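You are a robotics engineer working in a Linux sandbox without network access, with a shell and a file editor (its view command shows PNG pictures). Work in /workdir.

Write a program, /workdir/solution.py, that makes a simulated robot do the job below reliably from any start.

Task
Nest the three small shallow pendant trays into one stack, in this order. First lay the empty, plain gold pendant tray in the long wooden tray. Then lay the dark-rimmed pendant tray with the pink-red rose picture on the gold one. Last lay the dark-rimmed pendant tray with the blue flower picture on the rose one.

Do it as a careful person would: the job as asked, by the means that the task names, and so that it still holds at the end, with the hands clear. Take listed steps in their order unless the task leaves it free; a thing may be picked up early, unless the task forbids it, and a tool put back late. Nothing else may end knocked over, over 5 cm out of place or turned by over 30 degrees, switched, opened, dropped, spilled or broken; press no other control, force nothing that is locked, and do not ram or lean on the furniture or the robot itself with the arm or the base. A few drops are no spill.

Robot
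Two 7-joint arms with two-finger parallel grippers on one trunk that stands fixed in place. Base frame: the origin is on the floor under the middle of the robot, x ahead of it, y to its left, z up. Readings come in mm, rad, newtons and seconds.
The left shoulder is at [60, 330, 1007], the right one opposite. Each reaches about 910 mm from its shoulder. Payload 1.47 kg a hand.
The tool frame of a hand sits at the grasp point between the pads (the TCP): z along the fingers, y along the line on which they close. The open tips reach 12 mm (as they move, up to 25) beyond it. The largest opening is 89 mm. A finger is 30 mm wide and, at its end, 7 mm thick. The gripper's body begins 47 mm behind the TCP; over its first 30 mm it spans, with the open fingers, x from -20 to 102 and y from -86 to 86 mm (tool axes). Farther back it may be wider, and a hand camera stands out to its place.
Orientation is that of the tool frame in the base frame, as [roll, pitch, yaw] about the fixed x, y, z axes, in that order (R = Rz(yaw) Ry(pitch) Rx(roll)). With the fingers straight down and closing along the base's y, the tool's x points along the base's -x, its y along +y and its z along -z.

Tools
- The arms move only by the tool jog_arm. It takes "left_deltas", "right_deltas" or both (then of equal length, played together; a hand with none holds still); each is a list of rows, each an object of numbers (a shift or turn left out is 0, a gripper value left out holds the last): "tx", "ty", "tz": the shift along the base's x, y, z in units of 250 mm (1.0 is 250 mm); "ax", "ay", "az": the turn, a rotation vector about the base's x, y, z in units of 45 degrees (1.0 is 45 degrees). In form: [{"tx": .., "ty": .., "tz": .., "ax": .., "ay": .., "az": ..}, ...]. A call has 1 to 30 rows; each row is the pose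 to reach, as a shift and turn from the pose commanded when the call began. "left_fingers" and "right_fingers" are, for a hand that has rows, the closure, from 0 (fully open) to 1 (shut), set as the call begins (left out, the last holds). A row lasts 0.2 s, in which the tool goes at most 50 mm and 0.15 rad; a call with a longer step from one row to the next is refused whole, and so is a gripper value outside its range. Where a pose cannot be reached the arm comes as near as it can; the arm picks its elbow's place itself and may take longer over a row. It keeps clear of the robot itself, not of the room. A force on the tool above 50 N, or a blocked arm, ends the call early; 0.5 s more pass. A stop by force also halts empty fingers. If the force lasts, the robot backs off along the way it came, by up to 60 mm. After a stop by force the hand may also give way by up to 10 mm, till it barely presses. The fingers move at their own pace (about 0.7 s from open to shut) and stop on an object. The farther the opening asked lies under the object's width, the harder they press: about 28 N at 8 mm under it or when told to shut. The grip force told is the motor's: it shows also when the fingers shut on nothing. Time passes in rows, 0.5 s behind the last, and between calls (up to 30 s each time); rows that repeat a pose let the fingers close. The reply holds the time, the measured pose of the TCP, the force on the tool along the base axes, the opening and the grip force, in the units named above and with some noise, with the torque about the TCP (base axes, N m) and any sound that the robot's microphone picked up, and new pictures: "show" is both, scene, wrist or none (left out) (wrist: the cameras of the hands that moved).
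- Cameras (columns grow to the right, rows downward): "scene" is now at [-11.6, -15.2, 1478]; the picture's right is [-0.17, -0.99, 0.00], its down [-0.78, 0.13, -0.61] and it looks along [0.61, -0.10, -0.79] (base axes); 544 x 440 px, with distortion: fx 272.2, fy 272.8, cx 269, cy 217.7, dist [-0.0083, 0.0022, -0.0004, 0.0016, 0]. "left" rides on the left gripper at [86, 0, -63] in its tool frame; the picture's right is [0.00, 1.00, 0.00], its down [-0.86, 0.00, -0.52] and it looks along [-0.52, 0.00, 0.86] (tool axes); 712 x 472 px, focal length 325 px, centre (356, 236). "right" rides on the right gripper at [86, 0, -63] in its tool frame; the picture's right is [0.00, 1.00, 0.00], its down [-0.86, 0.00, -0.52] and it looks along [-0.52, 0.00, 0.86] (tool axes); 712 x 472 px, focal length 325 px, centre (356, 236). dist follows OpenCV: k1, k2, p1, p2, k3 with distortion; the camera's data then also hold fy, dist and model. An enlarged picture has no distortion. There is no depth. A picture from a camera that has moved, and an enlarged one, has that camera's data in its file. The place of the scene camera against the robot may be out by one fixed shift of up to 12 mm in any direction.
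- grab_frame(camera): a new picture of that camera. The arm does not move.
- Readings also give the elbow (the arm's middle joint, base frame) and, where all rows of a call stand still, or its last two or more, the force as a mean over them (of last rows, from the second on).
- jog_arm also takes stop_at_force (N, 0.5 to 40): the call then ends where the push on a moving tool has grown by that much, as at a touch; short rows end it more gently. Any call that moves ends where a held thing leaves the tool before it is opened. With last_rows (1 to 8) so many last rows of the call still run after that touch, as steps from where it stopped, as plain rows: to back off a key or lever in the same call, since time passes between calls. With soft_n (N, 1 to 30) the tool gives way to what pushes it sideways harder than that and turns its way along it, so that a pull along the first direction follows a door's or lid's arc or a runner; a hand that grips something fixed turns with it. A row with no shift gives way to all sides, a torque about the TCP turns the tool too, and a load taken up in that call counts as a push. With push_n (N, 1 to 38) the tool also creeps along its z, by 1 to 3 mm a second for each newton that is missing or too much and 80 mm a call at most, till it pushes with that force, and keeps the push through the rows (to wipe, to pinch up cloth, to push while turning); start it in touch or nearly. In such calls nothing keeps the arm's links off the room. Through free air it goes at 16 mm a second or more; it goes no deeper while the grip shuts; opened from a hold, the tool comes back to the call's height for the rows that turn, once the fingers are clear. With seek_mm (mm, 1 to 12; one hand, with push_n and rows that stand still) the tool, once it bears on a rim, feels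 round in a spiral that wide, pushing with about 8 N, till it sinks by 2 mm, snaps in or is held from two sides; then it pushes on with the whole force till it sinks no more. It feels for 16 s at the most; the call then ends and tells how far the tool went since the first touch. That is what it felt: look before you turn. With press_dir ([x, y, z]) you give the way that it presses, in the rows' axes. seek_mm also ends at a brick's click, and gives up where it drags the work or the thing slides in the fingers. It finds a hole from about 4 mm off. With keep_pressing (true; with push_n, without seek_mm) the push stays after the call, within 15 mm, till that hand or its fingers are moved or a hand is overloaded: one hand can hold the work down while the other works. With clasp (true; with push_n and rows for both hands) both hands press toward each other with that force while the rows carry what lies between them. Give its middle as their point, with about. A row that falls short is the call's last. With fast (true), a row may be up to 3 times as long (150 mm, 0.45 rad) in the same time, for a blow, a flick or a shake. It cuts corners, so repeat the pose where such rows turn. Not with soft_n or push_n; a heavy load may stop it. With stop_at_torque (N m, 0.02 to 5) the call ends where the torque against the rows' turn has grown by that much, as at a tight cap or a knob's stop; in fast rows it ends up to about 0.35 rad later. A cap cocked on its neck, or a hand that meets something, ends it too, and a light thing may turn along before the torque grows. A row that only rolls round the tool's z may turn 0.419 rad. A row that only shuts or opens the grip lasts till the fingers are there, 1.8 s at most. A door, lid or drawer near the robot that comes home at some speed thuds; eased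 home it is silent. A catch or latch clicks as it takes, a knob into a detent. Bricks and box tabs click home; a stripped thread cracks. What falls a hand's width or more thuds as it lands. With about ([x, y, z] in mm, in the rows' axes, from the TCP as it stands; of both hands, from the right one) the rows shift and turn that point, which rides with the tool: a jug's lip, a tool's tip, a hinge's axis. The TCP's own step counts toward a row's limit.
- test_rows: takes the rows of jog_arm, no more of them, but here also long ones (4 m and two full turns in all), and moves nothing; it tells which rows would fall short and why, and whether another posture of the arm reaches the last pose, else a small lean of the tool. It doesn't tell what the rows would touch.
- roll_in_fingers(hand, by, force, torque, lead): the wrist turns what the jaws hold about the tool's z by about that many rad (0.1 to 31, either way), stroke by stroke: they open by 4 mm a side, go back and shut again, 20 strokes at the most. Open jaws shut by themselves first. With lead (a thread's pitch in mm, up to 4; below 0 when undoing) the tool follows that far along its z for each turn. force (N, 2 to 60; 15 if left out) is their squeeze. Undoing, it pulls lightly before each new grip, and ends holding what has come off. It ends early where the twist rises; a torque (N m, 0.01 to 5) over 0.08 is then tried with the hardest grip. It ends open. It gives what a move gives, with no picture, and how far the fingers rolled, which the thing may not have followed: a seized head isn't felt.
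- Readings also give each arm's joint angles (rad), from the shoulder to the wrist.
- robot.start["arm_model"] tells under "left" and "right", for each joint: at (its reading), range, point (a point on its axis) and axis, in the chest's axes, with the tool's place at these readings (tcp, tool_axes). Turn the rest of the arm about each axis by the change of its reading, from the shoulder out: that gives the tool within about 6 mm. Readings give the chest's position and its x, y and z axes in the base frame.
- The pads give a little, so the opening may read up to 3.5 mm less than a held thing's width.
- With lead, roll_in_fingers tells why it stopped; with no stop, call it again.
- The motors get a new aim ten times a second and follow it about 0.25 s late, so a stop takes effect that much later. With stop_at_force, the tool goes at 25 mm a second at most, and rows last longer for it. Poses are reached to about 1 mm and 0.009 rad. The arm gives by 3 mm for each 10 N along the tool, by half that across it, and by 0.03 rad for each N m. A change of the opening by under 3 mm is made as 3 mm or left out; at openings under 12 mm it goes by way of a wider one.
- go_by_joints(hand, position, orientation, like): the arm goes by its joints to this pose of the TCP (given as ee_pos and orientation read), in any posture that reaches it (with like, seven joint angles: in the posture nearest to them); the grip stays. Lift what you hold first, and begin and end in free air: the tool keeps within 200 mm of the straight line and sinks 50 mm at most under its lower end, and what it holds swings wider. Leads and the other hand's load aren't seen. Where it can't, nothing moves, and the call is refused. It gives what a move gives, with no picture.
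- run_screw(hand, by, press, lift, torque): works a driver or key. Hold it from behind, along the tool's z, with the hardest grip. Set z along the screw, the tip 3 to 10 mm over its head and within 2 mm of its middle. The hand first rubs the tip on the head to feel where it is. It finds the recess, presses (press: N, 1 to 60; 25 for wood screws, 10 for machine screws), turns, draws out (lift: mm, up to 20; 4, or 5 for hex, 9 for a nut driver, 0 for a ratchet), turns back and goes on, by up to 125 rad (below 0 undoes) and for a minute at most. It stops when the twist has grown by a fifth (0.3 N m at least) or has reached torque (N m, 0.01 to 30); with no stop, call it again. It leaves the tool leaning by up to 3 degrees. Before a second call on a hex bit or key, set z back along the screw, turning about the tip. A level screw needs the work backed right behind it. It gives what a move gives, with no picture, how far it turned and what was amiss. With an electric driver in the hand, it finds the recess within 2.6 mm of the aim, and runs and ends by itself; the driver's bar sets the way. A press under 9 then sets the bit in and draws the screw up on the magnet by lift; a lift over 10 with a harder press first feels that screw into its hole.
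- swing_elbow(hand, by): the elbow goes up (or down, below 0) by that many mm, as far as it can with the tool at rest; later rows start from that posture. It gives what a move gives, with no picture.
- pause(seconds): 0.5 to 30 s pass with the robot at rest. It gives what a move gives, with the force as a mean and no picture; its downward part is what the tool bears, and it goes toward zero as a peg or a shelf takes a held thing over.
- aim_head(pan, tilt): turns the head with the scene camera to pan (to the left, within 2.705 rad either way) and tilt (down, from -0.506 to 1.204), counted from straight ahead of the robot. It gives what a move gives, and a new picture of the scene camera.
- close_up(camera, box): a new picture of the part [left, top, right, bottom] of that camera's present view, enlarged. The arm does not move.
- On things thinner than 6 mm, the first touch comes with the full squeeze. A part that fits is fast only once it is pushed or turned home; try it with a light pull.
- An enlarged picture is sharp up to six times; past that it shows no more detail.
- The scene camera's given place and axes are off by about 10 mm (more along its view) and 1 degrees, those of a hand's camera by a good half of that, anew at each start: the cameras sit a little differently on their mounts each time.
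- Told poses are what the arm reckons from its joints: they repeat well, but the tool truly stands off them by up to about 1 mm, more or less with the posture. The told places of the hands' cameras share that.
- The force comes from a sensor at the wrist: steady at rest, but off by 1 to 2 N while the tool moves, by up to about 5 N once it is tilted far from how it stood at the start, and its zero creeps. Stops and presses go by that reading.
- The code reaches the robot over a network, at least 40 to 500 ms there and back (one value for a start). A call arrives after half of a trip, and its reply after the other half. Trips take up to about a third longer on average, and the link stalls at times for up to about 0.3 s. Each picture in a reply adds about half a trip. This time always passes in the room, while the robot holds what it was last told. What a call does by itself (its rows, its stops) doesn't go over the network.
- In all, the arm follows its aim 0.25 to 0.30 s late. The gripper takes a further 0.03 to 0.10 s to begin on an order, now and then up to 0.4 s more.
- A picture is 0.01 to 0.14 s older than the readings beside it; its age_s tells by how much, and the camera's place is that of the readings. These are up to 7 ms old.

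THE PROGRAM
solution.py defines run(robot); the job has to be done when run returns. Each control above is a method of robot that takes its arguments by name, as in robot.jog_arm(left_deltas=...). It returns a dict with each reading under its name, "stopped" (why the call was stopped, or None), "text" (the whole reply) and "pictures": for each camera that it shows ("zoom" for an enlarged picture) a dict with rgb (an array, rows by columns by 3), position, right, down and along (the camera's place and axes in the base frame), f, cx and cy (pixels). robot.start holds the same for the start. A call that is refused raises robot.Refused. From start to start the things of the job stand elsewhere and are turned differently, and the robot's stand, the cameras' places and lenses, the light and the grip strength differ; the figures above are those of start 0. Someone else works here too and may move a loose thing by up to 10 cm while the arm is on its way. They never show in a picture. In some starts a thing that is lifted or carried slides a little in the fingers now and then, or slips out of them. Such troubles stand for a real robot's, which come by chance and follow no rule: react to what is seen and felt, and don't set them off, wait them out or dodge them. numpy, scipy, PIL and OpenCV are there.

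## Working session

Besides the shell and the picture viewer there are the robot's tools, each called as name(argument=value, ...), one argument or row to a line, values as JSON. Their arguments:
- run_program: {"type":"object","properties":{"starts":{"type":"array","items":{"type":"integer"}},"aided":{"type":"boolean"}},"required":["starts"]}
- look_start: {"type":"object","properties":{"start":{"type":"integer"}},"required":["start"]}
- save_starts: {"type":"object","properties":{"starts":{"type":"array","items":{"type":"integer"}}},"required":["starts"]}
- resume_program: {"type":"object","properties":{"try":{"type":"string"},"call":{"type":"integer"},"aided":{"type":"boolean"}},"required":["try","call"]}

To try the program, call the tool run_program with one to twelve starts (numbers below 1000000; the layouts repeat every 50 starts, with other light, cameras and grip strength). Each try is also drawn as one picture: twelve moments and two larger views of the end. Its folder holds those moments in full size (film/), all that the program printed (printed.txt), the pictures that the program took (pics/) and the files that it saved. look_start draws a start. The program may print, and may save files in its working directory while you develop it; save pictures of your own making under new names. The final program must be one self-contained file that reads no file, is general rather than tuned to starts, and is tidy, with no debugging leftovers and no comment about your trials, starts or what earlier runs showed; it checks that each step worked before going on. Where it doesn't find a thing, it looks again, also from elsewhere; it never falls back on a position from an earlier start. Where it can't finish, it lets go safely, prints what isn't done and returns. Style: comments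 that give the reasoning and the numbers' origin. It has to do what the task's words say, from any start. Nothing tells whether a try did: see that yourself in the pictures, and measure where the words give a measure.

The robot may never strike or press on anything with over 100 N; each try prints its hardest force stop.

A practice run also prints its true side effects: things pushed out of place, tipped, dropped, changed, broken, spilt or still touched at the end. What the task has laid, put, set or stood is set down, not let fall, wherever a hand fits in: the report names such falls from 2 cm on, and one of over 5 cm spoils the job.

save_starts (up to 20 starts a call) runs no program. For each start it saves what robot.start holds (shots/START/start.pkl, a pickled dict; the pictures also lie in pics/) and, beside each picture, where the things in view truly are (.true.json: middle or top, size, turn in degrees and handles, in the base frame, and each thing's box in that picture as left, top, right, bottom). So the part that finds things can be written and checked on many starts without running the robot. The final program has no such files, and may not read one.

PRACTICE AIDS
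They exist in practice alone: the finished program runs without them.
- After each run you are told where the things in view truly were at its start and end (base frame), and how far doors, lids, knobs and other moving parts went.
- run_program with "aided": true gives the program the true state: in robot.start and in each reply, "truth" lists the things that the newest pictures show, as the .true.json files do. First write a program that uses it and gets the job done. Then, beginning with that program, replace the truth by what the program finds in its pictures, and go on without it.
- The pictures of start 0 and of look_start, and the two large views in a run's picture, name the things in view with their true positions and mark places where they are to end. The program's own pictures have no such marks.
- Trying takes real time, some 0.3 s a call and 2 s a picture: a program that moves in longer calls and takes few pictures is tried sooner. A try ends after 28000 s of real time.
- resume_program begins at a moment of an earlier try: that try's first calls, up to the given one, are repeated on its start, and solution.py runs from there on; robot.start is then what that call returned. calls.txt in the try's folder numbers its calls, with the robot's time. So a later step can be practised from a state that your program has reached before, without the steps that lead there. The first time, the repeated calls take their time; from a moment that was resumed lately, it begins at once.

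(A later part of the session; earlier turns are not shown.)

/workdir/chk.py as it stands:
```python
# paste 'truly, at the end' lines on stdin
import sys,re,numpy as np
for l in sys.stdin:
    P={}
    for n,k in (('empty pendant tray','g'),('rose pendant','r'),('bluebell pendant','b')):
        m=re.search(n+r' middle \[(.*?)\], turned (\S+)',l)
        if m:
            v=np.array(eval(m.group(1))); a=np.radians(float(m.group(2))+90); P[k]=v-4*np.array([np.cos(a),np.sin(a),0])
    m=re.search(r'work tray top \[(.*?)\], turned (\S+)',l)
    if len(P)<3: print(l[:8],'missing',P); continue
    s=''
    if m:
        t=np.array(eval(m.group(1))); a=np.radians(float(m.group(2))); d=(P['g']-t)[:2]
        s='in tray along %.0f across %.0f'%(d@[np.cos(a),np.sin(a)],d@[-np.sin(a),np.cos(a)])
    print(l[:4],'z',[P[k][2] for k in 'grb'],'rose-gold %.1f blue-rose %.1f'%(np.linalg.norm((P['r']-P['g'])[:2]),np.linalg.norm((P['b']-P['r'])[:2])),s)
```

run_program(
  starts=[32,33,34,35,36,37,38,39,40,41,42,43],
)

```text
start 32: the program ran to its end; ended at 186 s after 150 calls; force stops 0; side effects: none; picture: runs/037_start32/film.png
truly, at the start (base frame, mm): empty pendant tray middle [740.0, -306.0, 761.0], turned -161.0 degrees; work tray top [715.0, -1.0, 764.0], turned 27.0 degrees; rose pendant middle [672.0, 196.0, 761.0], turned 102.0 degrees; bluebell pendant middle [722.0, -410.0, 761.0], turned 167.0 degrees; wooden work tray middle [715.0, -1.0, 767.0], turned 27.0 degrees; ochre-inked charm middle [911.0, 46.0, 764.0], turned -52.0 degrees
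truly, at the end (base frame, mm): empty pendant tray middle [663.0, -27.0, 765.0], turned -72.0 degrees; work tray top [715.0, -1.0, 764.0], turned 27.0 degrees; rose pendant middle [655.0, -31.0, 768.0], turned 119.0 degrees; bluebell pendant middle [656.0, -32.0, 771.0], turned 141.0 degrees
truly, parts that move: punch drawer slides from 0 (shut) to 135 (open) mm: 0 at the start, 0 to 0 on the way, 0 at the end; punch lever turns from -18 (shut) to 8 (open) degrees: -18 at the start, -18 to -18 on the way, -18 at the end; punch ram slides from -18 (shut) to 8 (open) mm: -17.6 at the start, -17.6 to -17.6 on the way, -17.6 at the end; heat tool switch slides from 0 (shut) to 10 (open) mm: 0 at the start, 0 to 0 on the way, 0 at the end
Looking again: the blue flower pendant is not in the fingers
The three pendant trays are nested in the wooden tray.

start 33: the program ran to its end; ended at 202 s after 164 calls; force stops 0; side effects: none; picture: runs/037_start33/film.png
truly, at the start (base frame, mm): empty pendant tray middle [512.0, -281.0, 761.0], turned 110.0 degrees; work tray top [632.0, 25.0, 764.0], turned 86.0 degrees; rose pendant middle [706.0, 335.0, 761.0], turned -132.0 degrees; bluebell pendant middle [624.0, -218.0, 761.0], turned -74.0 degrees; wooden work tray middle [632.0, 25.0, 767.0], turned 86.0 degrees; ochre-inked charm middle [811.0, 47.0, 764.0], turned -52.0 degrees; flat glue brush middle [808.0, -285.0, 764.0], turned 73.0 degrees; navy backing disc middle [812.0, -91.0, 761.0], turned -90.0 degrees; ink-stained scrap paper middle [853.0, -35.0, 760.0], its own corners [[780.0, 48.0, 760.0], [779.0, -118.0, 763.0], [925.0, -119.0, 760.0], [926.0, 47.0, 763.0]], 100% lying open
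truly, at the end (base frame, mm): empty pendant tray middle [635.0, 26.0, 765.0], turned -157.0 degrees; work tray top [632.0, 25.0, 764.0], turned 86.0 degrees; rose pendant middle [634.0, 27.0, 768.0], turned 170.0 degrees; bluebell pendant middle [637.0, 33.0, 771.0], turned -22.0 degrees; kraft price tag middle [752.0, 710.0, 760.0], turned -90.0 degrees; kraft price tag middle [755.0, 795.0, 760.0], turned -90.0 degrees; heat tool switch middle [830.0, -555.0, 814.0], slid to 0.0 (shut 0.0, open 10.0); plywood round middle [810.0, 590.0, 761.0], turned -50.0 degrees
truly, parts that move: heat tool switch slides from 0 (shut) to 10 (open) mm: 0 at the start, 0 to 0 on the way, 0 at the end; punch drawer slides from 0 (shut) to 135 (open) mm: 0 at the start, 0 to 0 on the way, 0 at the end; punch lever turns from -18 (shut) to 8 (open) degrees: -18 at the start, -18 to -18 on the way, -18 at the end; punch ram slides from -18 (shut) to 8 (open) mm: -17.6 at the start, -17.6 to -17.6 on the way, -17.6 at the end
Looking again: the gold pendant is not where it was seen
The three pendant trays are nested in the wooden tray.

start 34: the program ran to its end; ended at 405 s after 258 calls; force stops 0; side effects: none; picture: runs/037_start34/film.png
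truly, at the start (base frame, mm): empty pendant tray middle [804.0, 11.0, 761.0], turned -1.0 degrees; work tray top [673.0, 127.0, 764.0], turned 8.0 degrees; rose pendant middle [688.0, 265.0, 761.0], turned 124.0 degrees; bluebell pendant middle [818.0, -116.0, 761.0], turned -47.0 degrees; wooden work tray middle [673.0, 127.0, 767.0], turned 8.0 degrees
truly, at the end (base frame, mm): empty pendant tray middle [665.0, 124.0, 765.0], turned -78.0 degrees; work tray top [666.0, 130.0, 764.0], turned 7.0 degrees; rose pendant middle [657.0, 124.0, 768.0], turned 89.0 degrees; bluebell pendant middle [657.0, 122.0, 771.0], turned 97.0 degrees
truly, parts that move: punch lever turns from -18 (shut) to 8 (open) degrees: -18 at the start, -18 to -18 on the way, -18 at the end; punch drawer slides from 0 (shut) to 135 (open) mm: 0 at the start, 0 to 0 on the way, 0 at the end; punch ram slides from -18 (shut) to 8 (open) mm: -17.6 at the start, -17.6 to -17.6 on the way, -17.6 at the end
Looking again: the gold pendant is not in the fingers
Looking again: the rose pendant is not in the fingers
Looking again: the blue flower pendant is not in the fingers
The three pendant trays are nested in the wooden tray.

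start 35: the program ran to its end; ended at 148 s after 121 calls; force stops 0; side effects: none; picture: runs/037_start35/film.png
truly, at the start (base frame, mm): empty pendant tray middle [538.0, 10.0, 761.0], turned 168.0 degrees; work tray top [685.0, -153.0, 764.0], turned -97.0 degrees; rose pendant middle [508.0, 163.0, 761.0], turned 28.0 degrees; bluebell pendant middle [519.0, -69.0, 761.0], turned -177.0 degrees; wooden work tray middle [685.0, -153.0, 767.0], turned -97.0 degrees; navy backing disc middle [812.0, -141.0, 761.0], turned -90.0 degrees; flat glue brush middle [808.0, -335.0, 764.0], turned 73.0 degrees; ochre-inked charm middle [811.0, -3.0, 764.0], turned -52.0 degrees; ink-stained scrap paper middle [853.0, -85.0, 760.0], its own corners [[780.0, -2.0, 760.0], [779.0, -168.0, 763.0], [925.0, -169.0, 760.0], [926.0, -3.0, 763.0]], 100% lying open; lid middle [925.0, -305.0, 830.0], turned -90.0 degrees; felt-faced presser middle [880.0, -385.0, 792.0], turned -90.0 degrees; decoupage glue jar middle [925.0, -305.0, 796.0], turned -90.0 degrees
truly, at the end (base frame, mm): empty pendant tray middle [693.0, -213.0, 765.0], turned 148.0 degrees; work tray top [685.0, -153.0, 764.0], turned -97.0 degrees; rose pendant middle [695.0, -205.0, 768.0], turned -9.0 degrees; bluebell pendant middle [694.0, -213.0, 771.0], turned 173.0 degrees; kraft price tag middle [752.0, 660.0, 760.0], turned -90.0 degrees; kraft price tag middle [755.0, 745.0, 760.0], turned -90.0 degrees; heat tool switch middle [830.0, -605.0, 814.0], slid to 0.0 (shut 0.0, open 10.0)
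truly, parts that move: heat tool switch slides from 0 (shut) to 10 (open) mm: 0 at the start, 0 to 0 on the way, 0 at the end; punch drawer slides from 0 (shut) to 135 (open) mm: 0 at the start, 0 to 0 on the way, 0 at the end; punch lever turns from -18 (shut) to 8 (open) degrees: -18 at the start, -18 to -18 on the way, -18 at the end; punch ram slides from -18 (shut) to 8 (open) mm: -17.6 at the start, -17.6 to -17.6 on the way, -17.6 at the end
Looking again: the gold pendant is not where it was seen
The three pendant trays are nested in the wooden tray.

start 36: the program ran to its end; ended at 330 s after 192 calls; force stops 0; side effects: none; picture: runs/037_start36/film.png
truly, at the start (base frame, mm): empty pendant tray middle [696.0, -131.0, 761.0], turned -53.0 degrees; work tray top [711.0, 207.0, 764.0], turned -161.0 degrees; rose pendant middle [741.0, 340.0, 761.0], turned -142.0 degrees; bluebell pendant middle [705.0, -361.0, 761.0], turned 62.0 degrees; wooden work tray middle [711.0, 207.0, 767.0], turned -161.0 degrees
truly, at the end (base frame, mm): empty pendant tray middle [714.0, 208.0, 765.0], turned -75.0 degrees; work tray top [711.0, 207.0, 764.0], turned -161.0 degrees; rose pendant middle [708.0, 204.0, 768.0], turned 130.0 degrees; bluebell pendant middle [708.0, 206.0, 771.0], turned 100.0 degrees; kraft price tag middle [802.0, 710.0, 760.0], turned -90.0 degrees
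truly, parts that move: punch lever turns from -18 (shut) to 8 (open) degrees: -18 at the start, -18 to -18 on the way, -18 at the end; punch drawer slides from 0 (shut) to 135 (open) mm: 0 at the start, 0 to 0 on the way, 0 at the end; punch ram slides from -18 (shut) to 8 (open) mm: -17.6 at the start, -17.6 to -17.6 on the way, -17.6 at the end
Looking again: the blue flower pendant is not in the fingers
Looking again: the blue flower pendant is not in the fingers
The three pendant trays are nested in the wooden tray.

start 37: the program ran to its end; ended at 340 s after 188 calls; force stops 0; side effects: none; picture: runs/037_start37/film.png
truly, at the start (base frame, mm): empty pendant tray middle [743.0, -90.0, 761.0], turned -115.0 degrees; work tray top [644.0, 229.0, 764.0], turned 67.0 degrees; rose pendant middle [791.0, 366.0, 761.0], turned 141.0 degrees; bluebell pendant middle [741.0, 38.0, 761.0], turned -126.0 degrees; wooden work tray middle [644.0, 229.0, 767.0], turned 67.0 degrees
truly, at the end (base frame, mm): empty pendant tray middle [647.0, 230.0, 765.0], turned -44.0 degrees; work tray top [644.0, 229.0, 764.0], turned 67.0 degrees; rose pendant middle [642.0, 224.0, 768.0], turned 137.0 degrees; bluebell pendant middle [643.0, 223.0, 771.0], turned 172.0 degrees
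truly, parts that move: punch drawer slides from 0 (shut) to 135 (open) mm: 0 at the start, 0 to 0 on the way, 0 at the end; punch lever turns from -18 (shut) to 8 (open) degrees: -18 at the start, -18 to -18 on the way, -18 at the end; punch ram slides from -18 (shut) to 8 (open) mm: -17.6 at the start, -17.6 to -17.6 on the way, -17.6 at the end
The three pendant trays are nested in the wooden tray.

start 38: the program ran to its end; ended at 283 s after 171 calls; force stops 0; side effects: none; picture: runs/037_start38/film.png
truly, at the start (base frame, mm): empty pendant tray middle [604.0, -127.0, 761.0], turned 141.0 degrees; work tray top [663.0, 163.0, 764.0], turned 68.0 degrees; rose pendant middle [640.0, 458.0, 761.0], turned 55.0 degrees; bluebell pendant middle [777.0, -273.0, 761.0], turned 180.0 degrees; wooden work tray middle [663.0, 163.0, 767.0], turned 68.0 degrees; punch drawer middle [932.0, 435.0, 770.0], slid to 0.0 (shut 0.0, open 135.0); punch lever middle [973.0, 435.0, 870.0], turned to -18.0 degrees (shut -18.0, open 8.0); ochre-inked charm middle [911.0, 96.0, 764.0], turned -52.0 degrees
truly, at the end (base frame, mm): empty pendant tray middle [663.0, 160.0, 765.0], turned 166.0 degrees; work tray top [663.0, 163.0, 764.0], turned 68.0 degrees; rose pendant middle [664.0, 168.0, 768.0], turned -7.0 degrees; bluebell pendant middle [662.0, 161.0, 771.0], turned 156.0 degrees
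truly, parts that move: punch drawer slides from 0 (shut) to 135 (open) mm: 0 at the start, 0 to 0 on the way, 0 at the end; punch lever turns from -18 (shut) to 8 (open) degrees: -18 at the start, -18 to -18 on the way, -18 at the end; punch ram slides from -18 (shut) to 8 (open) mm: -17.6 at the start, -17.6 to -17.6 on the way, -17.6 at the end
The three pendant trays are nested in the wooden tray.

start 39: the program ran to its end; ended at 298 s after 189 calls; force stops 0; side effects: none; picture: runs/037_start39/film.png
truly, at the start (base frame, mm): empty pendant tray middle [710.0, -204.0, 761.0], turned 56.0 degrees; work tray top [702.0, 57.0, 764.0], turned -111.0 degrees; rose pendant middle [701.0, 465.0, 761.0], turned 99.0 degrees; bluebell pendant middle [561.0, -244.0, 761.0], turned -78.0 degrees; heat tool switch middle [880.0, -555.0, 814.0], slid to 0.0 (shut 0.0, open 10.0)
truly, at the end (base frame, mm): empty pendant tray middle [700.0, 56.0, 765.0], turned 141.0 degrees; work tray top [702.0, 57.0, 764.0], turned -111.0 degrees; rose pendant middle [702.0, 63.0, 768.0], turned 4.0 degrees; bluebell pendant middle [705.0, 61.0, 771.0], turned -41.0 degrees; kraft price tag middle [802.0, 710.0, 760.0], turned -90.0 degrees
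truly, parts that move: heat tool switch slides from 0 (shut) to 10 (open) mm: 0 at the start, 0 to 0 on the way, 0 at the end; punch lever turns from -18 (shut) to 8 (open) degrees: -18 at the start, -18 to -18 on the way, -18 at the end; punch drawer slides from 0 (shut) to 135 (open) mm: 0 at the start, 0 to 0 on the way, 0 at the end; punch ram slides from -18 (shut) to 8 (open) mm: -17.6 at the start, -17.6 to -17.6 on the way, -17.6 at the end
The three pendant trays are nested in the wooden tray.

start 40: the program ran to its end; ended at 165 s after 130 calls; force stops 0; side effects: none; picture: runs/037_start40/film.png
truly, at the start (base frame, mm): empty pendant tray middle [725.0, -161.0, 761.0], turned -1.0 degrees; work tray top [576.0, 20.0, 764.0], turned -149.0 degrees; rose pendant middle [716.0, 356.0, 761.0], turned -142.0 degrees; bluebell pendant middle [592.0, -231.0, 761.0], turned 125.0 degrees; wooden work tray middle [576.0, 20.0, 767.0], turned -149.0 degrees; ochre-inked charm middle [811.0, 47.0, 764.0], turned -52.0 degrees
truly, at the end (base frame, mm): empty pendant tray middle [578.0, 22.0, 765.0], turned -50.0 degrees; work tray top [576.0, 20.0, 764.0], turned -149.0 degrees; rose pendant middle [573.0, 17.0, 768.0], turned 144.0 degrees; bluebell pendant middle [572.0, 17.0, 771.0], turned 131.0 degrees; kraft price tag middle [752.0, 710.0, 760.0], turned -90.0 degrees; kraft price tag middle [755.0, 795.0, 760.0], turned -90.0 degrees; heat tool switch middle [830.0, -555.0, 814.0], slid to 0.0 (shut 0.0, open 10.0); plywood round middle [810.0, 590.0, 761.0], turned -50.0 degrees
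truly, parts that move: heat tool switch slides from 0 (shut) to 10 (open) mm: 0 at the start, 0 to 0 on the way, 0 at the end; punch drawer slides from 0 (shut) to 135 (open) mm: 0 at the start, 0 to 0 on the way, 0 at the end; punch lever turns from -18 (shut) to 8 (open) degrees: -18 at the start, -18 to -18 on the way, -18 at the end; punch ram slides from -18 (shut) to 8 (open) mm: -17.6 at the start, -17.6 to -17.6 on the way, -17.6 at the end
The three pendant trays are nested in the wooden tray.

start 41: the program ran to its end; ended at 198 s after 153 calls; force stops 0; side effects: none; picture: runs/037_start41/film.png
truly, at the start (base frame, mm): empty pendant tray middle [597.0, -236.0, 761.0], turned -41.0 degrees; work tray top [588.0, 84.0, 764.0], turned -24.0 degrees; rose pendant middle [664.0, 265.0, 761.0], turned -40.0 degrees; bluebell pendant middle [532.0, -439.0, 761.0], turned 79.0 degrees; wooden work tray middle [588.0, 84.0, 767.0], turned -24.0 degrees; ochre-inked charm middle [811.0, 47.0, 764.0], turned -52.0 degrees; finished flower charm middle [893.0, 121.0, 764.0], turned -62.0 degrees; punch drawer middle [832.0, 385.0, 770.0], slid to 0.0 (shut 0.0, open 135.0); punch ram middle [880.0, 385.0, 834.0], slid to -17.6 (shut -18.0, open 8.0); ink-stained scrap paper middle [853.0, -35.0, 760.0], its own corners [[780.0, 48.0, 760.0], [779.0, -118.0, 763.0], [925.0, -119.0, 760.0], [926.0, 47.0, 763.0]], 100% lying open; twine loop middle [914.0, 148.0, 761.0]; navy backing disc middle [812.0, -91.0, 761.0], turned -90.0 degrees; twine loop middle [920.0, 146.0, 761.0]; twine knot middle [933.0, 168.0, 763.0], turned -90.0 degrees
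truly, at the end (base frame, mm): empty pendant tray middle [583.0, 88.0, 765.0], turned 37.0 degrees; work tray top [588.0, 84.0, 764.0], turned -24.0 degrees; rose pendant middle [590.0, 84.0, 768.0], turned -108.0 degrees; bluebell pendant middle [589.0, 82.0, 771.0], turned -139.0 degrees; kraft price tag middle [752.0, 710.0, 760.0], turned -90.0 degrees; kraft price tag middle [755.0, 795.0, 760.0], turned -90.0 degrees; heat tool switch middle [830.0, -555.0, 814.0], slid to 0.0 (shut 0.0, open 10.0); plywood round middle [810.0, 590.0, 761.0], turned -50.0 degrees
truly, parts that move: punch drawer slides from 0 (shut) to 135 (open) mm: 0 at the start, 0 to 0 on the way, 0 at the end; punch ram slides from -18 (shut) to 8 (open) mm: -17.6 at the start, -17.6 to -17.6 on the way, -17.6 at the end; heat tool switch slides from 0 (shut) to 10 (open) mm: 0 at the start, 0 to 0 on the way, 0 at the end; punch lever turns from -18 (shut) to 8 (open) degrees: -18 at the start, -18 to -18 on the way, -18 at the end
The three pendant trays are nested in the wooden tray.

start 42: the program ran to its end; ended at 255 s after 171 calls; force stops 0; side effects: none; picture: runs/037_start42/film.png
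truly, at the start (base frame, mm): empty pendant tray middle [587.0, -387.0, 761.0], turned -79.0 degrees; work tray top [691.0, 216.0, 764.0], turned -153.0 degrees; rose pendant middle [600.0, 61.0, 761.0], turned -170.0 degrees; bluebell pendant middle [733.0, -156.0, 761.0], turned -96.0 degrees; wooden work tray middle [691.0, 216.0, 767.0], turned -153.0 degrees; flat glue brush middle [908.0, -285.0, 764.0], turned 73.0 degrees; ochre-inked charm middle [911.0, 47.0, 764.0], turned -52.0 degrees
truly, at the end (base frame, mm): empty pendant tray middle [693.0, 219.0, 765.0], turned -46.0 degrees; work tray top [691.0, 216.0, 764.0], turned -153.0 degrees; rose pendant middle [688.0, 213.0, 768.0], turned 140.0 degrees; bluebell pendant middle [694.0, 216.0, 771.0], turned -66.0 degrees
truly, parts that move: punch lever turns from -18 (shut) to 8 (open) degrees: -18 at the start, -18 to -18 on the way, -18 at the end; punch drawer slides from 0 (shut) to 135 (open) mm: 0 at the start, 0 to 0 on the way, 0 at the end; punch ram slides from -18 (shut) to 8 (open) mm: -17.6 at the start, -17.6 to -17.6 on the way, -17.6 at the end
The three pendant trays are nested in the wooden tray.

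start 43: the program ran to its end; ended at 262 s after 149 calls; force stops 0; side effects: none; picture: runs/037_start43/film.png
truly, at the start (base frame, mm): empty pendant tray middle [602.0, -390.0, 761.0], turned 7.0 degrees; work tray top [632.0, -97.0, 764.0], turned -37.0 degrees; rose pendant middle [558.0, 89.0, 761.0], turned -126.0 degrees; bluebell pendant middle [557.0, -337.0, 761.0], turned 168.0 degrees; wooden work tray middle [632.0, -97.0, 767.0], turned -37.0 degrees
truly, at the end (base frame, mm): empty pendant tray middle [615.0, -85.0, 765.0], turned 52.0 degrees; work tray top [632.0, -97.0, 764.0], turned -37.0 degrees; rose pendant middle [616.0, -87.0, 768.0], turned 74.0 degrees; bluebell pendant middle [622.0, -91.0, 771.0], turned -148.0 degrees; kraft price tag middle [802.0, 660.0, 760.0], turned -90.0 degrees; kraft price tag middle [805.0, 745.0, 760.0], turned -90.0 degrees
truly, parts that move: heat tool switch slides from 0 (shut) to 10 (open) mm: 0 at the start, 0 to 0 on the way, 0 at the end; punch drawer slides from 0 (shut) to 135 (open) mm: 0 at the start, 0 to 0 on the way, 0 at the end; punch lever turns from -18 (shut) to 8 (open) degrees: -18 at the start, -18 to -18 on the way, -18 at the end; punch ram slides from -18 (shut) to 8 (open) mm: -17.6 at the start, -17.6 to -17.6 on the way, -17.6 at the end
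The three pendant trays are nested in the wooden tray.
```

```bash
cd /workdir && python chk.py <<'EOF'
32   empty pendant tray middle [663.0, -27.0, 765.0], turned -72.0 degrees; work tray top [715.0, -1.0, 764.0], turned 27.0 degrees; rose pendant middle [655.0, -31.0, 768.0], turned 119.0 degrees; bluebell pendant middle [656.0, -32.0, 771.0], turned 141.0 degrees
33   empty pendant tray middle [635.0, 26.0, 765.0], turned -157.0 degrees; work tray top [632.0, 25.0, 764.0], turned 86.0 degrees; rose pendant middle [634.0, 27.0, 768.0], turned 170.0 degrees; bluebell pendant middle [637.0, 33.0, 771.0], turned -22.0 degrees
34   empty pendant tray middle [665.0, 124.0, 765.0], turned -78.0 degrees; work tray top [666.0, 130.0, 764.0], turned 7.0 degrees; rose pendant middle [657.0, 124.0, 768.0], turned 89.0 degrees; bluebell pendant middle [657.0, 122.0, 771.0], turned 97.0 degrees
35   empty pendant tray middle [693.0, -213.0, 765.0], turned 148.0 degrees; work tray top [685.0, -153.0, 764.0], turned -97.0 degrees; rose pendant middle [695.0, -205.0, 768.0], turned -9.0 degrees; bluebell pendant middle [694.0, -213.0, 771.0], turned 173.0 degrees
36   empty pendant tray middle [714.0, 208.0, 765.0], turned -75.0 degrees; work tray top [711.0, 207.0, 764.0], turned -161.0 degrees; rose pendant middle [708.0, 204.0, 768.0], turned 130.0 degrees; bluebell pendant middle [708.0, 206.0, 771.0], turned 100.0 degrees
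37   empty pendant tray middle [647.0, 230.0, 765.0], turned -44.0 degrees; work tray top [644.0, 229.0, 764.0], turned 67.0 degrees; rose pendant middle [642.0, 224.0, 768.0], turned 137.0 degrees; bluebell pendant middle [643.0, 223.0, 771.0], turned 172.0 degrees
38   empty pendant tray middle [663.0, 160.0, 765.0], turned 166.0 degrees; work tray top [663.0, 163.0, 764.0], turned 68.0 degrees; rose pendant middle [664.0, 168.0, 768.0], turned -7.0 degrees; bluebell pendant middle [662.0, 161.0, 771.0], turned 156.0 degrees
39   empty pendant tray middle [700.0, 56.0, 765.0], turned 141.0 degrees; work tray top [702.0, 57.0, 764.0], turned -111.0 degrees; rose pendant middle [702.0, 63.0, 768.0], turned 4.0 degrees; bluebell pendant middle [705.0, 61.0, 771.0], turned -41.0 degrees
40   empty pendant tray middle [578.0, 22.0, 765.0], turned -50.0 degrees; work tray top [576.0, 20.0, 764.0], turned -149.0 degrees; rose pendant middle [573.0, 17.0, 768.0], turned 144.0 degrees; bluebell pendant middle [572.0, 17.0, 771.0], turned 131.0 degrees
41   empty pendant tray middle [583.0, 88.0, 765.0], turned 37.0 degrees; work tray top [588.0, 84.0, 764.0], turned -24.0 degrees; rose pendant middle [590.0, 84.0, 768.0], turned -108.0 degrees; bluebell pendant middle [589.0, 82.0, 771.0], turned -139.0 degrees
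42   empty pendant tray middle [693.0, 219.0, 765.0], turned -46.0 degrees; work tray top [691.0, 216.0, 764.0], turned -153.0 degrees; rose pendant middle [688.0, 213.0, 768.0], turned 140.0 degrees; bluebell pendant middle [694.0, 216.0, 771.0], turned -66.0 degrees
43   empty pendant tray middle [615.0, -85.0, 765.0], turned 52.0 degrees; work tray top [632.0, -97.0, 764.0], turned -37.0 degrees; rose pendant middle [616.0, -87.0, 768.0], turned 74.0 degrees; bluebell pendant middle [622.0, -91.0, 771.0], turned -148.0 degrees
EOF
```

```text
32   z [np.float64(765.0), np.float64(768.0), np.float64(771.0)] rose-gold 1.1 blue-rose 0.2 in tray along -62 across 1
33   z [np.float64(765.0), np.float64(768.0), np.float64(771.0)] rose-gold 1.8 blue-rose 1.8 in tray along 5 across -1
34   z [np.float64(765.0), np.float64(768.0), np.float64(771.0)] rose-gold 0.8 blue-rose 1.4 in tray along -6 across -6
35   z [np.float64(765.0), np.float64(768.0), np.float64(771.0)] rose-gold 1.0 blue-rose 0.1 in tray along 55 across 17
36   z [np.float64(765.0), np.float64(768.0), np.float64(771.0)] rose-gold 1.0 blue-rose 0.9 in tray along 1 across -0
37   z [np.float64(765.0), np.float64(768.0), np.float64(771.0)] rose-gold 0.5 blue-rose 1.2 in tray along -2 across -1
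38   z [np.float64(765.0), np.float64(768.0), np.float64(771.0)] rose-gold 0.5 blue-rose 0.6 in tray along 1 across -1
39   z [np.float64(765.0), np.float64(768.0), np.float64(771.0)] rose-gold 0.3 blue-rose 1.0 in tray along -2 across -0
40   z [np.float64(765.0), np.float64(768.0), np.float64(771.0)] rose-gold 0.9 blue-rose 0.7 in tray along 1 across -0
41   z [np.float64(765.0), np.float64(768.0), np.float64(771.0)] rose-gold 0.9 blue-rose 0.3 in tray along -3 across -0
42   z [np.float64(765.0), np.float64(768.0), np.float64(771.0)] rose-gold 0.5 blue-rose 1.7 in tray along 1 across -1
43   z [np.float64(765.0), np.float64(768.0), np.float64(771.0)] rose-gold 1.8 blue-rose 0.5 in tray along -17 across -1
```

View /workdir/runs/037_start34/film.png

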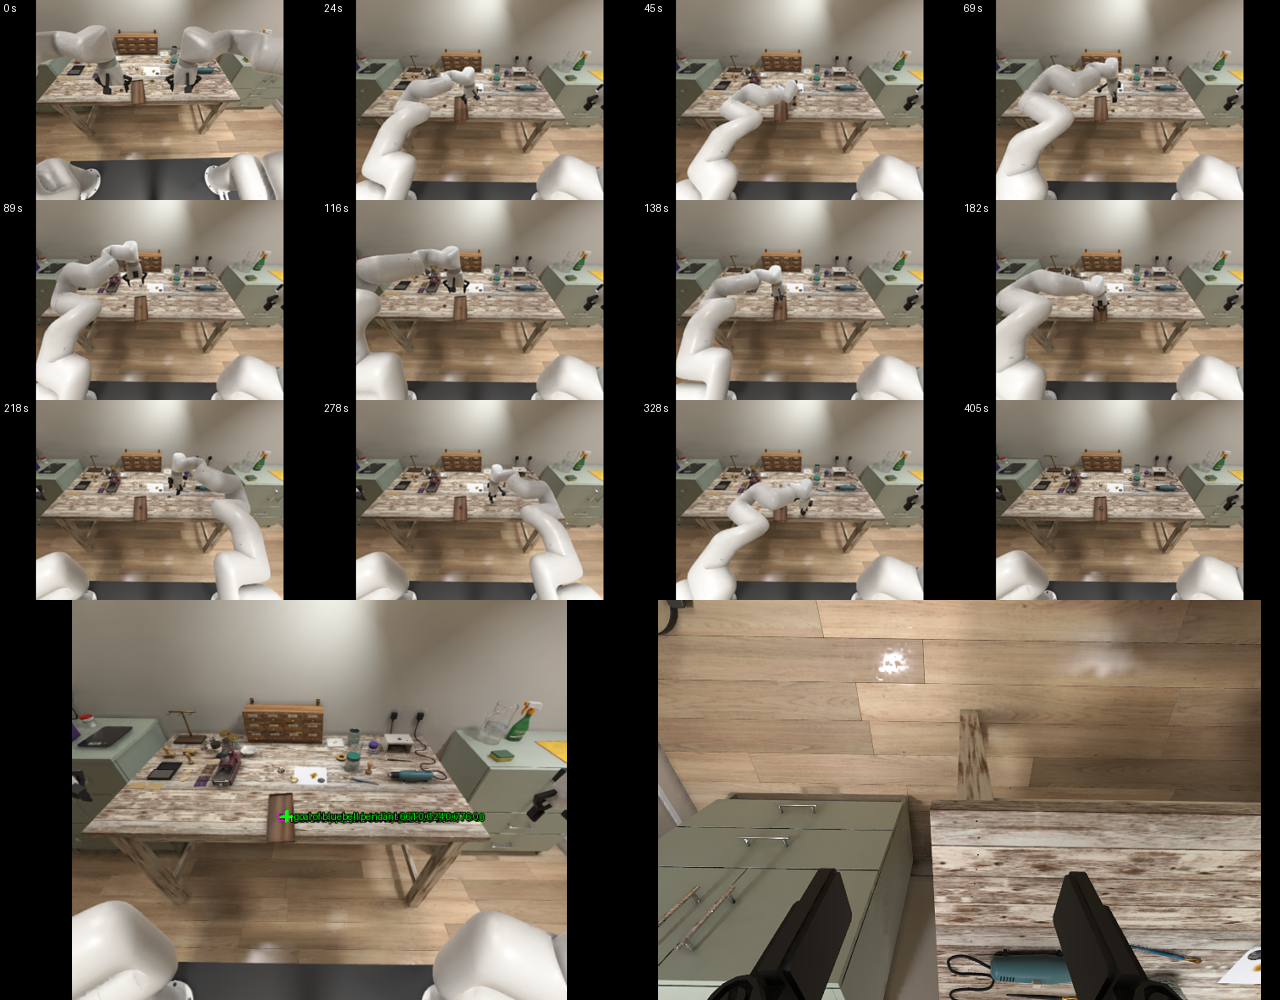

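run_program(
  starts=[44,45,46,47,48,49],
)

```text
start 44: the program ran to its end; ended at 246 s after 181 calls; force stops 0; side effects: none; picture: runs/038_start44/film.png
truly, at the start (base frame, mm): empty pendant tray middle [643.0, -165.0, 761.0], turned -125.0 degrees; work tray top [732.0, 78.0, 764.0], turned 97.0 degrees; rose pendant middle [595.0, 148.0, 761.0], turned -71.0 degrees; bluebell pendant middle [675.0, -333.0, 761.0], turned -50.0 degrees; wooden work tray middle [732.0, 78.0, 767.0], turned 97.0 degrees; flat glue brush middle [908.0, -335.0, 764.0], turned 73.0 degrees; navy backing disc middle [912.0, -141.0, 761.0], turned -90.0 degrees
truly, at the end (base frame, mm): empty pendant tray middle [728.0, 118.0, 765.0], turned -13.0 degrees; work tray top [732.0, 78.0, 764.0], turned 97.0 degrees; rose pendant middle [729.0, 118.0, 768.0], turned -14.0 degrees; bluebell pendant middle [730.0, 117.0, 771.0], turned -22.0 degrees
truly, parts that move: punch lever turns from -18 (shut) to 8 (open) degrees: -18 at the start, -18 to -18 on the way, -18 at the end; punch drawer slides from 0 (shut) to 135 (open) mm: 0 at the start, 0 to 0 on the way, 0 at the end; punch ram slides from -18 (shut) to 8 (open) mm: -17.6 at the start, -17.6 to -17.6 on the way, -17.6 at the end
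The three pendant trays are nested in the wooden tray.

start 45: the program ran to its end; ended at 324 s after 204 calls; force stops 0; side effects: none; picture: runs/038_start45/film.png
truly, at the start (base frame, mm): empty pendant tray middle [666.0, -250.0, 761.0], turned 25.0 degrees; work tray top [669.0, 172.0, 764.0], turned -76.0 degrees; rose pendant middle [596.0, 405.0, 761.0], turned -153.0 degrees; bluebell pendant middle [656.0, -118.0, 761.0], turned 57.0 degrees; flat glue brush middle [808.0, -235.0, 764.0], turned 73.0 degrees; wooden work tray middle [669.0, 172.0, 767.0], turned -76.0 degrees; felt-faced presser middle [880.0, -285.0, 792.0], turned -90.0 degrees; heat tool switch middle [830.0, -505.0, 814.0], slid to 0.0 (shut 0.0, open 10.0); craft heat tool middle [830.0, -481.0, 786.0], turned -90.0 degrees; lid middle [925.0, -205.0, 830.0], turned -90.0 degrees; decoupage glue jar middle [925.0, -205.0, 796.0], turned -90.0 degrees; navy backing disc middle [812.0, -41.0, 761.0], turned -90.0 degrees; ochre-inked charm middle [811.0, 97.0, 764.0], turned -52.0 degrees
truly, at the end (base frame, mm): empty pendant tray middle [670.0, 179.0, 765.0], turned 36.0 degrees; work tray top [673.0, 172.0, 764.0], turned -77.0 degrees; rose pendant middle [673.0, 172.0, 768.0], turned -177.0 degrees; bluebell pendant middle [673.0, 173.0, 771.0], turned 176.0 degrees; kraft price tag middle [752.0, 760.0, 760.0], turned -90.0 degrees; kraft price tag middle [755.0, 845.0, 760.0], turned -90.0 degrees; plywood round middle [810.0, 640.0, 761.0], turned -50.0 degrees; purple patterned card middle [795.0, 545.0, 760.0], turned -87.0 degrees
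truly, parts that move: heat tool switch slides from 0 (shut) to 10 (open) mm: 0 at the start, 0 to 0 on the way, 0 at the end; punch lever turns from -18 (shut) to 8 (open) degrees: -18 at the start, -18 to -18 on the way, -18 at the end; punch ram slides from -18 (shut) to 8 (open) mm: -17.6 at the start, -17.6 to -17.6 on the way, -17.6 at the end; punch drawer slides from 0 (shut) to 135 (open) mm: 0 at the start, 0 to 0 on the way, 0 at the end
Looking again: the blue flower pendant is not in the fingers
Looking again: the blue flower pendant is not in the fingers
The three pendant trays are nested in the wooden tray.

start 46: the program ran to its end; ended at 280 s after 192 calls; force stops 0; side effects: none; picture: runs/038_start46/film.png
truly, at the start (base frame, mm): empty pendant tray middle [732.0, -338.0, 761.0], turned 29.0 degrees; work tray top [671.0, 36.0, 764.0], turned 56.0 degrees; rose pendant middle [618.0, 283.0, 761.0], turned 178.0 degrees; bluebell pendant middle [826.0, -309.0, 761.0], turned 57.0 degrees; wooden work tray middle [671.0, 36.0, 767.0], turned 56.0 degrees
truly, at the end (base frame, mm): empty pendant tray middle [663.0, 26.0, 765.0], turned -37.0 degrees; work tray top [671.0, 36.0, 764.0], turned 56.0 degrees; rose pendant middle [659.0, 20.0, 768.0], turned 155.0 degrees; bluebell pendant middle [663.0, 27.0, 771.0], turned -24.0 degrees
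truly, parts that move: heat tool switch slides from 0 (shut) to 10 (open) mm: 0 at the start, 0 to 0 on the way, 0 at the end; punch drawer slides from 0 (shut) to 135 (open) mm: 0 at the start, 0 to 0 on the way, 0 at the end; punch lever turns from -18 (shut) to 8 (open) degrees: -18 at the start, -18 to -18 on the way, -18 at the end; punch ram slides from -18 (shut) to 8 (open) mm: -17.6 at the start, -17.6 to -17.6 on the way, -17.6 at the end
Looking again: the gold pendant is not in the fingers
Looking again: the gold pendant is not in the fingers
The three pendant trays are nested in the wooden tray.

start 47: the program ran to its end; ended at 518 s after 335 calls; force stops 0; side effects: none; picture: runs/038_start47/film.png
truly, at the start (base frame, mm): empty pendant tray middle [609.0, -388.0, 761.0], turned -34.0 degrees; work tray top [623.0, 62.0, 764.0], turned -168.0 degrees; rose pendant middle [595.0, 383.0, 761.0], turned -160.0 degrees; bluebell pendant middle [741.0, -375.0, 761.0], turned -68.0 degrees; wooden work tray middle [623.0, 62.0, 767.0], turned -168.0 degrees
truly, at the end (base frame, mm): empty pendant tray middle [619.0, 59.0, 765.0], turned 100.0 degrees; work tray top [618.0, 62.0, 764.0], turned -169.0 degrees; rose pendant middle [619.0, 56.0, 768.0], turned 121.0 degrees; bluebell pendant middle [619.0, 58.0, 771.0], turned 105.0 degrees; kraft price tag middle [802.0, 710.0, 760.0], turned -90.0 degrees
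truly, parts that move: heat tool switch slides from 0 (shut) to 10 (open) mm: 0 at the start, 0 to 0 on the way, 0 at the end; punch drawer slides from 0 (shut) to 135 (open) mm: 0 at the start, 0 to 0 on the way, 0 at the end; punch lever turns from -18 (shut) to 8 (open) degrees: -18 at the start, -18 to -18 on the way, -18 at the end; punch ram slides from -18 (shut) to 8 (open) mm: -17.6 at the start, -17.6 to -17.6 on the way, -17.6 at the end
Looking again: the blue flower pendant is not in the fingers
Looking again: the rose pendant does not lie as it was laid
Looking again: the gold pendant does not lie as it was laid
Looking again: the gold pendant is not in the fingers
Looking again: the blue flower pendant is not in the fingers
The three pendant trays are nested in the wooden tray.

start 48: the program ran to its end; ended at 208 s after 137 calls; force stops 0; side effects: none; picture: runs/038_start48/film.png
truly, at the start (base frame, mm): empty pendant tray middle [670.0, -234.0, 761.0], turned -142.0 degrees; work tray top [628.0, 107.0, 764.0], turned 175.0 degrees; rose pendant middle [714.0, 326.0, 761.0], turned 59.0 degrees; bluebell pendant middle [676.0, -355.0, 761.0], turned 168.0 degrees; wooden work tray middle [628.0, 107.0, 767.0], turned 175.0 degrees; flat glue brush middle [858.0, -335.0, 764.0], turned 73.0 degrees
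truly, at the end (base frame, mm): empty pendant tray middle [608.0, 111.0, 765.0], turned -88.0 degrees; work tray top [628.0, 107.0, 764.0], turned 175.0 degrees; rose pendant middle [608.0, 110.0, 768.0], turned -97.0 degrees; bluebell pendant middle [609.0, 109.0, 771.0], turned -107.0 degrees; kraft price tag middle [802.0, 660.0, 760.0], turned -90.0 degrees; kraft price tag middle [805.0, 745.0, 760.0], turned -90.0 degrees
truly, parts that move: heat tool switch slides from 0 (shut) to 10 (open) mm: 0 at the start, 0 to 0 on the way, 0 at the end; punch lever turns from -18 (shut) to 8 (open) degrees: -18 at the start, -18 to -18 on the way, -18 at the end; punch drawer slides from 0 (shut) to 135 (open) mm: 0 at the start, 0 to 0 on the way, 0 at the end; punch ram slides from -18 (shut) to 8 (open) mm: -17.6 at the start, -17.6 to -17.6 on the way, -17.6 at the end
The three pendant trays are nested in the wooden tray.

start 49: the program ran to its end; ended at 236 s after 162 calls; force stops 0; side effects: none; picture: runs/038_start49/film.png
truly, at the start (base frame, mm): empty pendant tray middle [772.0, -183.0, 761.0], turned -139.0 degrees; work tray top [670.0, -28.0, 764.0], turned 99.0 degrees; rose pendant middle [776.0, 363.0, 761.0], turned 76.0 degrees; bluebell pendant middle [550.0, 17.0, 761.0], turned -150.0 degrees
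truly, at the end (base frame, mm): empty pendant tray middle [670.0, -15.0, 765.0], turned -165.0 degrees; work tray top [670.0, -28.0, 764.0], turned 99.0 degrees; rose pendant middle [670.0, -7.0, 768.0], turned 0.0 degrees; bluebell pendant middle [669.0, -14.0, 771.0], turned 168.0 degrees; kraft price tag middle [802.0, 760.0, 760.0], turned -90.0 degrees
truly, parts that move: heat tool switch slides from 0 (shut) to 10 (open) mm: 0 at the start, 0 to 0 on the way, 0 at the end; punch lever turns from -18 (shut) to 8 (open) degrees: -18 at the start, -18 to -18 on the way, -18 at the end; punch drawer slides from 0 (shut) to 135 (open) mm: 0 at the start, 0 to 0 on the way, 0 at the end; punch ram slides from -18 (shut) to 8 (open) mm: -17.6 at the start, -17.6 to -17.6 on the way, -17.6 at the end
Looking again: the gold pendant is not in the fingers
The three pendant trays are nested in the wooden tray.
```

```bash
cd /workdir && python chk.py <<'EOF'
44   empty pendant tray middle [728.0, 118.0, 765.0], turned -13.0 degrees; work tray top [732.0, 78.0, 764.0], turned 97.0 degrees; rose pendant middle [729.0, 118.0, 768.0], turned -14.0 degrees; bluebell pendant middle [730.0, 117.0, 771.0], turned -22.0 degrees
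45   empty pendant tray middle [670.0, 179.0, 765.0], turned 36.0 degrees; work tray top [673.0, 172.0, 764.0], turned -77.0 degrees; rose pendant middle [673.0, 172.0, 768.0], turned -177.0 degrees; bluebell pendant middle [673.0, 173.0, 771.0], turned 176.0 degrees
46   empty pendant tray middle [663.0, 26.0, 765.0], turned -37.0 degrees; work tray top [671.0, 36.0, 764.0], turned 56.0 degrees; rose pendant middle [659.0, 20.0, 768.0], turned 155.0 degrees; bluebell pendant middle [663.0, 27.0, 771.0], turned -24.0 degrees
47   empty pendant tray middle [619.0, 59.0, 765.0], turned 100.0 degrees; work tray top [618.0, 62.0, 764.0], turned -169.0 degrees; rose pendant middle [619.0, 56.0, 768.0], turned 121.0 degrees; bluebell pendant middle [619.0, 58.0, 771.0], turned 105.0 degrees
48   empty pendant tray middle [608.0, 111.0, 765.0], turned -88.0 degrees; work tray top [628.0, 107.0, 764.0], turned 175.0 degrees; rose pendant middle [608.0, 110.0, 768.0], turned -97.0 degrees; bluebell pendant middle [609.0, 109.0, 771.0], turned -107.0 degrees
49   empty pendant tray middle [670.0, -15.0, 765.0], turned -165.0 degrees; work tray top [670.0, -28.0, 764.0], turned 99.0 degrees; rose pendant middle [670.0, -7.0, 768.0], turned 0.0 degrees; bluebell pendant middle [669.0, -14.0, 771.0], turned 168.0 degrees
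EOF
ls runs/038_start47/pics | grep png | tr '\n' ' ' | cut -c1-3500; echo; sed -n '100,175p' runs/038_start47/calls.txt | cut -c1-110
```

```text
44   z [np.float64(765.0), np.float64(768.0), np.float64(771.0)] rose-gold 0.9 blue-rose 1.0 in tray along 36 across 0
45   z [np.float64(765.0), np.float64(768.0), np.float64(771.0)] rose-gold 0.5 blue-rose 1.1 in tray along -4 across 0
46   z [np.float64(765.0), np.float64(768.0), np.float64(771.0)] rose-gold 0.8 blue-rose 0.7 in tray along -17 across 1
47   z [np.float64(765.0), np.float64(768.0), np.float64(771.0)] rose-gold 1.7 blue-rose 1.1 in tray along -4 across 3
48   z [np.float64(765.0), np.float64(768.0), np.float64(771.0)] rose-gold 0.4 blue-rose 1.2 in tray along 24 across -2
49   z [np.float64(765.0), np.float64(768.0), np.float64(771.0)] rose-gold 1.0 blue-rose 0.9 in tray along 17 across -2
000_left.png 000_right.png 000_scene.png 004_scene.png 005_zoom.png 006_zoom.png 007_zoom.png 008_zoom.png 009_zoom.png 010_zoom.png 011_zoom.png 014_right.png 015_zoom.png 017_right.png 018_zoom.png 021_right.png 022_zoom.png 024_right.png 025_zoom.png 028_right.png 029_zoom.png 031_right.png 035_right.png 036_zoom.png 055_left.png 056_zoom.png 058_left.png 060_zoom.png 062_left.png 063_zoom.png 066_left.png 067_zoom.png 069_left.png 072_left.png 073_zoom.png 075_left.png 076_zoom.png 079_left.png 080_zoom.png 082_left.png 083_zoom.png 086_left.png 087_zoom.png 089_left.png 091_left.png 092_zoom.png 095_left.png 097_left.png 099_zoom.png 101_left.png 102_zoom.png 105_left.png 109_left.png 110_zoom.png 117_left.png 118_zoom.png 119_zoom.png 127_left.png 128_zoom.png 131_left.png 133_left.png 134_zoom.png 140_right.png 141_zoom.png 144_right.png 147_right.png 148_zoom.png 156_right.png 157_zoom.png 161_right.png 162_zoom.png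 165_right.png 168_right.png 169_zoom.png 176_right.png 177_zoom.png 185_right.png 186_zoom.png 188_right.png 189_zoom.png 192_right.png 193_zoom.png 195_right.png 196_zoom.png 198_right.png 200_right.png 201_zoom.png 203_right.png 207_right.png 208_zoom.png 213_right.png 214_zoom.png 222_right.png 223_zoom.png 225_right.png 226_zoom.png 229_right.png 230_zoom.png 232_right.png 233_zoom.png 235_right.png 237_right.png 238_zoom.png 240_right.png 245_right.png 246_zoom.png 260_left.png 261_zoom.png 263_left.png 266_left.png 267_zoom.png 279_left.png 280_zoom.png 282_left.png 285_left.png 286_zoom.png 288_left.png 289_zoom.png 291_left.png 294_left.png 295_zoom.png 302_left.png 303_zoom.png 304_zoom.png 311_left.png 312_zoom.png 314_left.png 316_left.png 317_zoom.png 323_right.png 324_zoom.png 326_right.png 329_right.png 330_zoom.png 339_right.png 340_zoom.png 342_right.png 345_right.png 346_zoom.png 353_right.png 354_zoom.png 355_zoom.png 362_right.png 363_zoom.png 369_left.png 370_zoom.png 372_left.png 374_left.png 375_zoom.png 

100 148.9 s jog_arm
101 150.2 s jog_arm
102 152.5 s jog_arm
103 153.8 s jog_arm
104 155.3 s jog_arm
105 156.8 s jog_arm
106 157.2 s grab_frame
107 157.8 s close_up
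108 159.4 s jog_arm
109 159.7 s grab_frame
110 162.3 s jog_arm
111 162.7 s grab_frame
112 163.2 s close_up
113 165.3 s jog_arm
114 169.3 s jog_arm
115 170.4 s go_by_joints
116 174.1 s jog_arm
117 174.5 s grab_frame
118 175.1 s close_up
119 179.0 s jog_arm
120 179.4 s grab_frame
121 183.9 s jog_arm
122 186.2 s jog_arm
123 186.5 s grab_frame
124 187.1 s close_up
125 189.8 s jog_arm
126 191.8 s jog_arm
127 193.1 s jog_arm
128 194.6 s jog_arm
129 199.8 s jog_arm
130 200.2 s grab_frame
131 200.8 s close_up
132 204.0 s jog_arm
133 205.3 s jog_arm
134 207.3 s jog_arm
135 207.7 s grab_frame
136 208.3 s close_up
137 211.2 s jog_arm
138 211.6 s grab_frame
139 214.1 s jog_arm
140 215.8 s jog_arm
141 216.2 s grab_frame
142 216.7 s close_up
143 220.2 s jog_arm
144 222.3 s jog_arm
145 223.8 s jog_arm
146 225.3 s jog_arm
147 228.1 s jog_arm
148 228.5 s grab_frame
149 229.1 s close_up
150 232.0 s jog_arm
151 233.7 s jog_arm
152 235.9 s jog_arm
153 237.2 s jog_arm
154 238.8 s jog_arm
155 240.7 s jog_arm
156 241.0 s grab_frame
157 241.7 s close_up
158 245.4 s jog_arm
159 245.7 s grab_frame
160 246.3 s close_up
161 248.6 s jog_arm
162 248.9 s grab_frame
163 249.5 s close_up
164 251.8 s jog_arm
165 252.2 s grab_frame
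166 252.8 s close_up
167 254.3 s jog_arm
168 254.7 s grab_frame
169 256.7 s jog_arm
170 257.1 s grab_frame
171 257.7 s close_up
172 259.3 s jog_arm
173 259.6 s grab_frame
174 261.8 s jog_arm
175 263.4 s jog_arm
```

```bash
cd /workdir && python - <<'EOF'
import cv2, numpy as np, glob
ns=['118_zoom','119_zoom','128_zoom','134_zoom','141_zoom','156_right','157_zoom','162_zoom','176_right','177_zoom','185_right','186_zoom','196_zoom','201_zoom','207_right','208_zoom','213_right','214_zoom','222_right','223_zoom']
ims=[]
for n in ns:
    im=cv2.imread('runs/038_start47/pics/%s.png'%n); im=cv2.resize(im,(400,265)); cv2.putText(im,n,(5,22),0,0.7,(0,255,0),2); ims.append(im)
cv2.imwrite('/tmp/s.png',np.vstack([np.hstack(ims[i:i+4]) for i in range(0,20,4)]))
EOF
```

```text
(no output)
```

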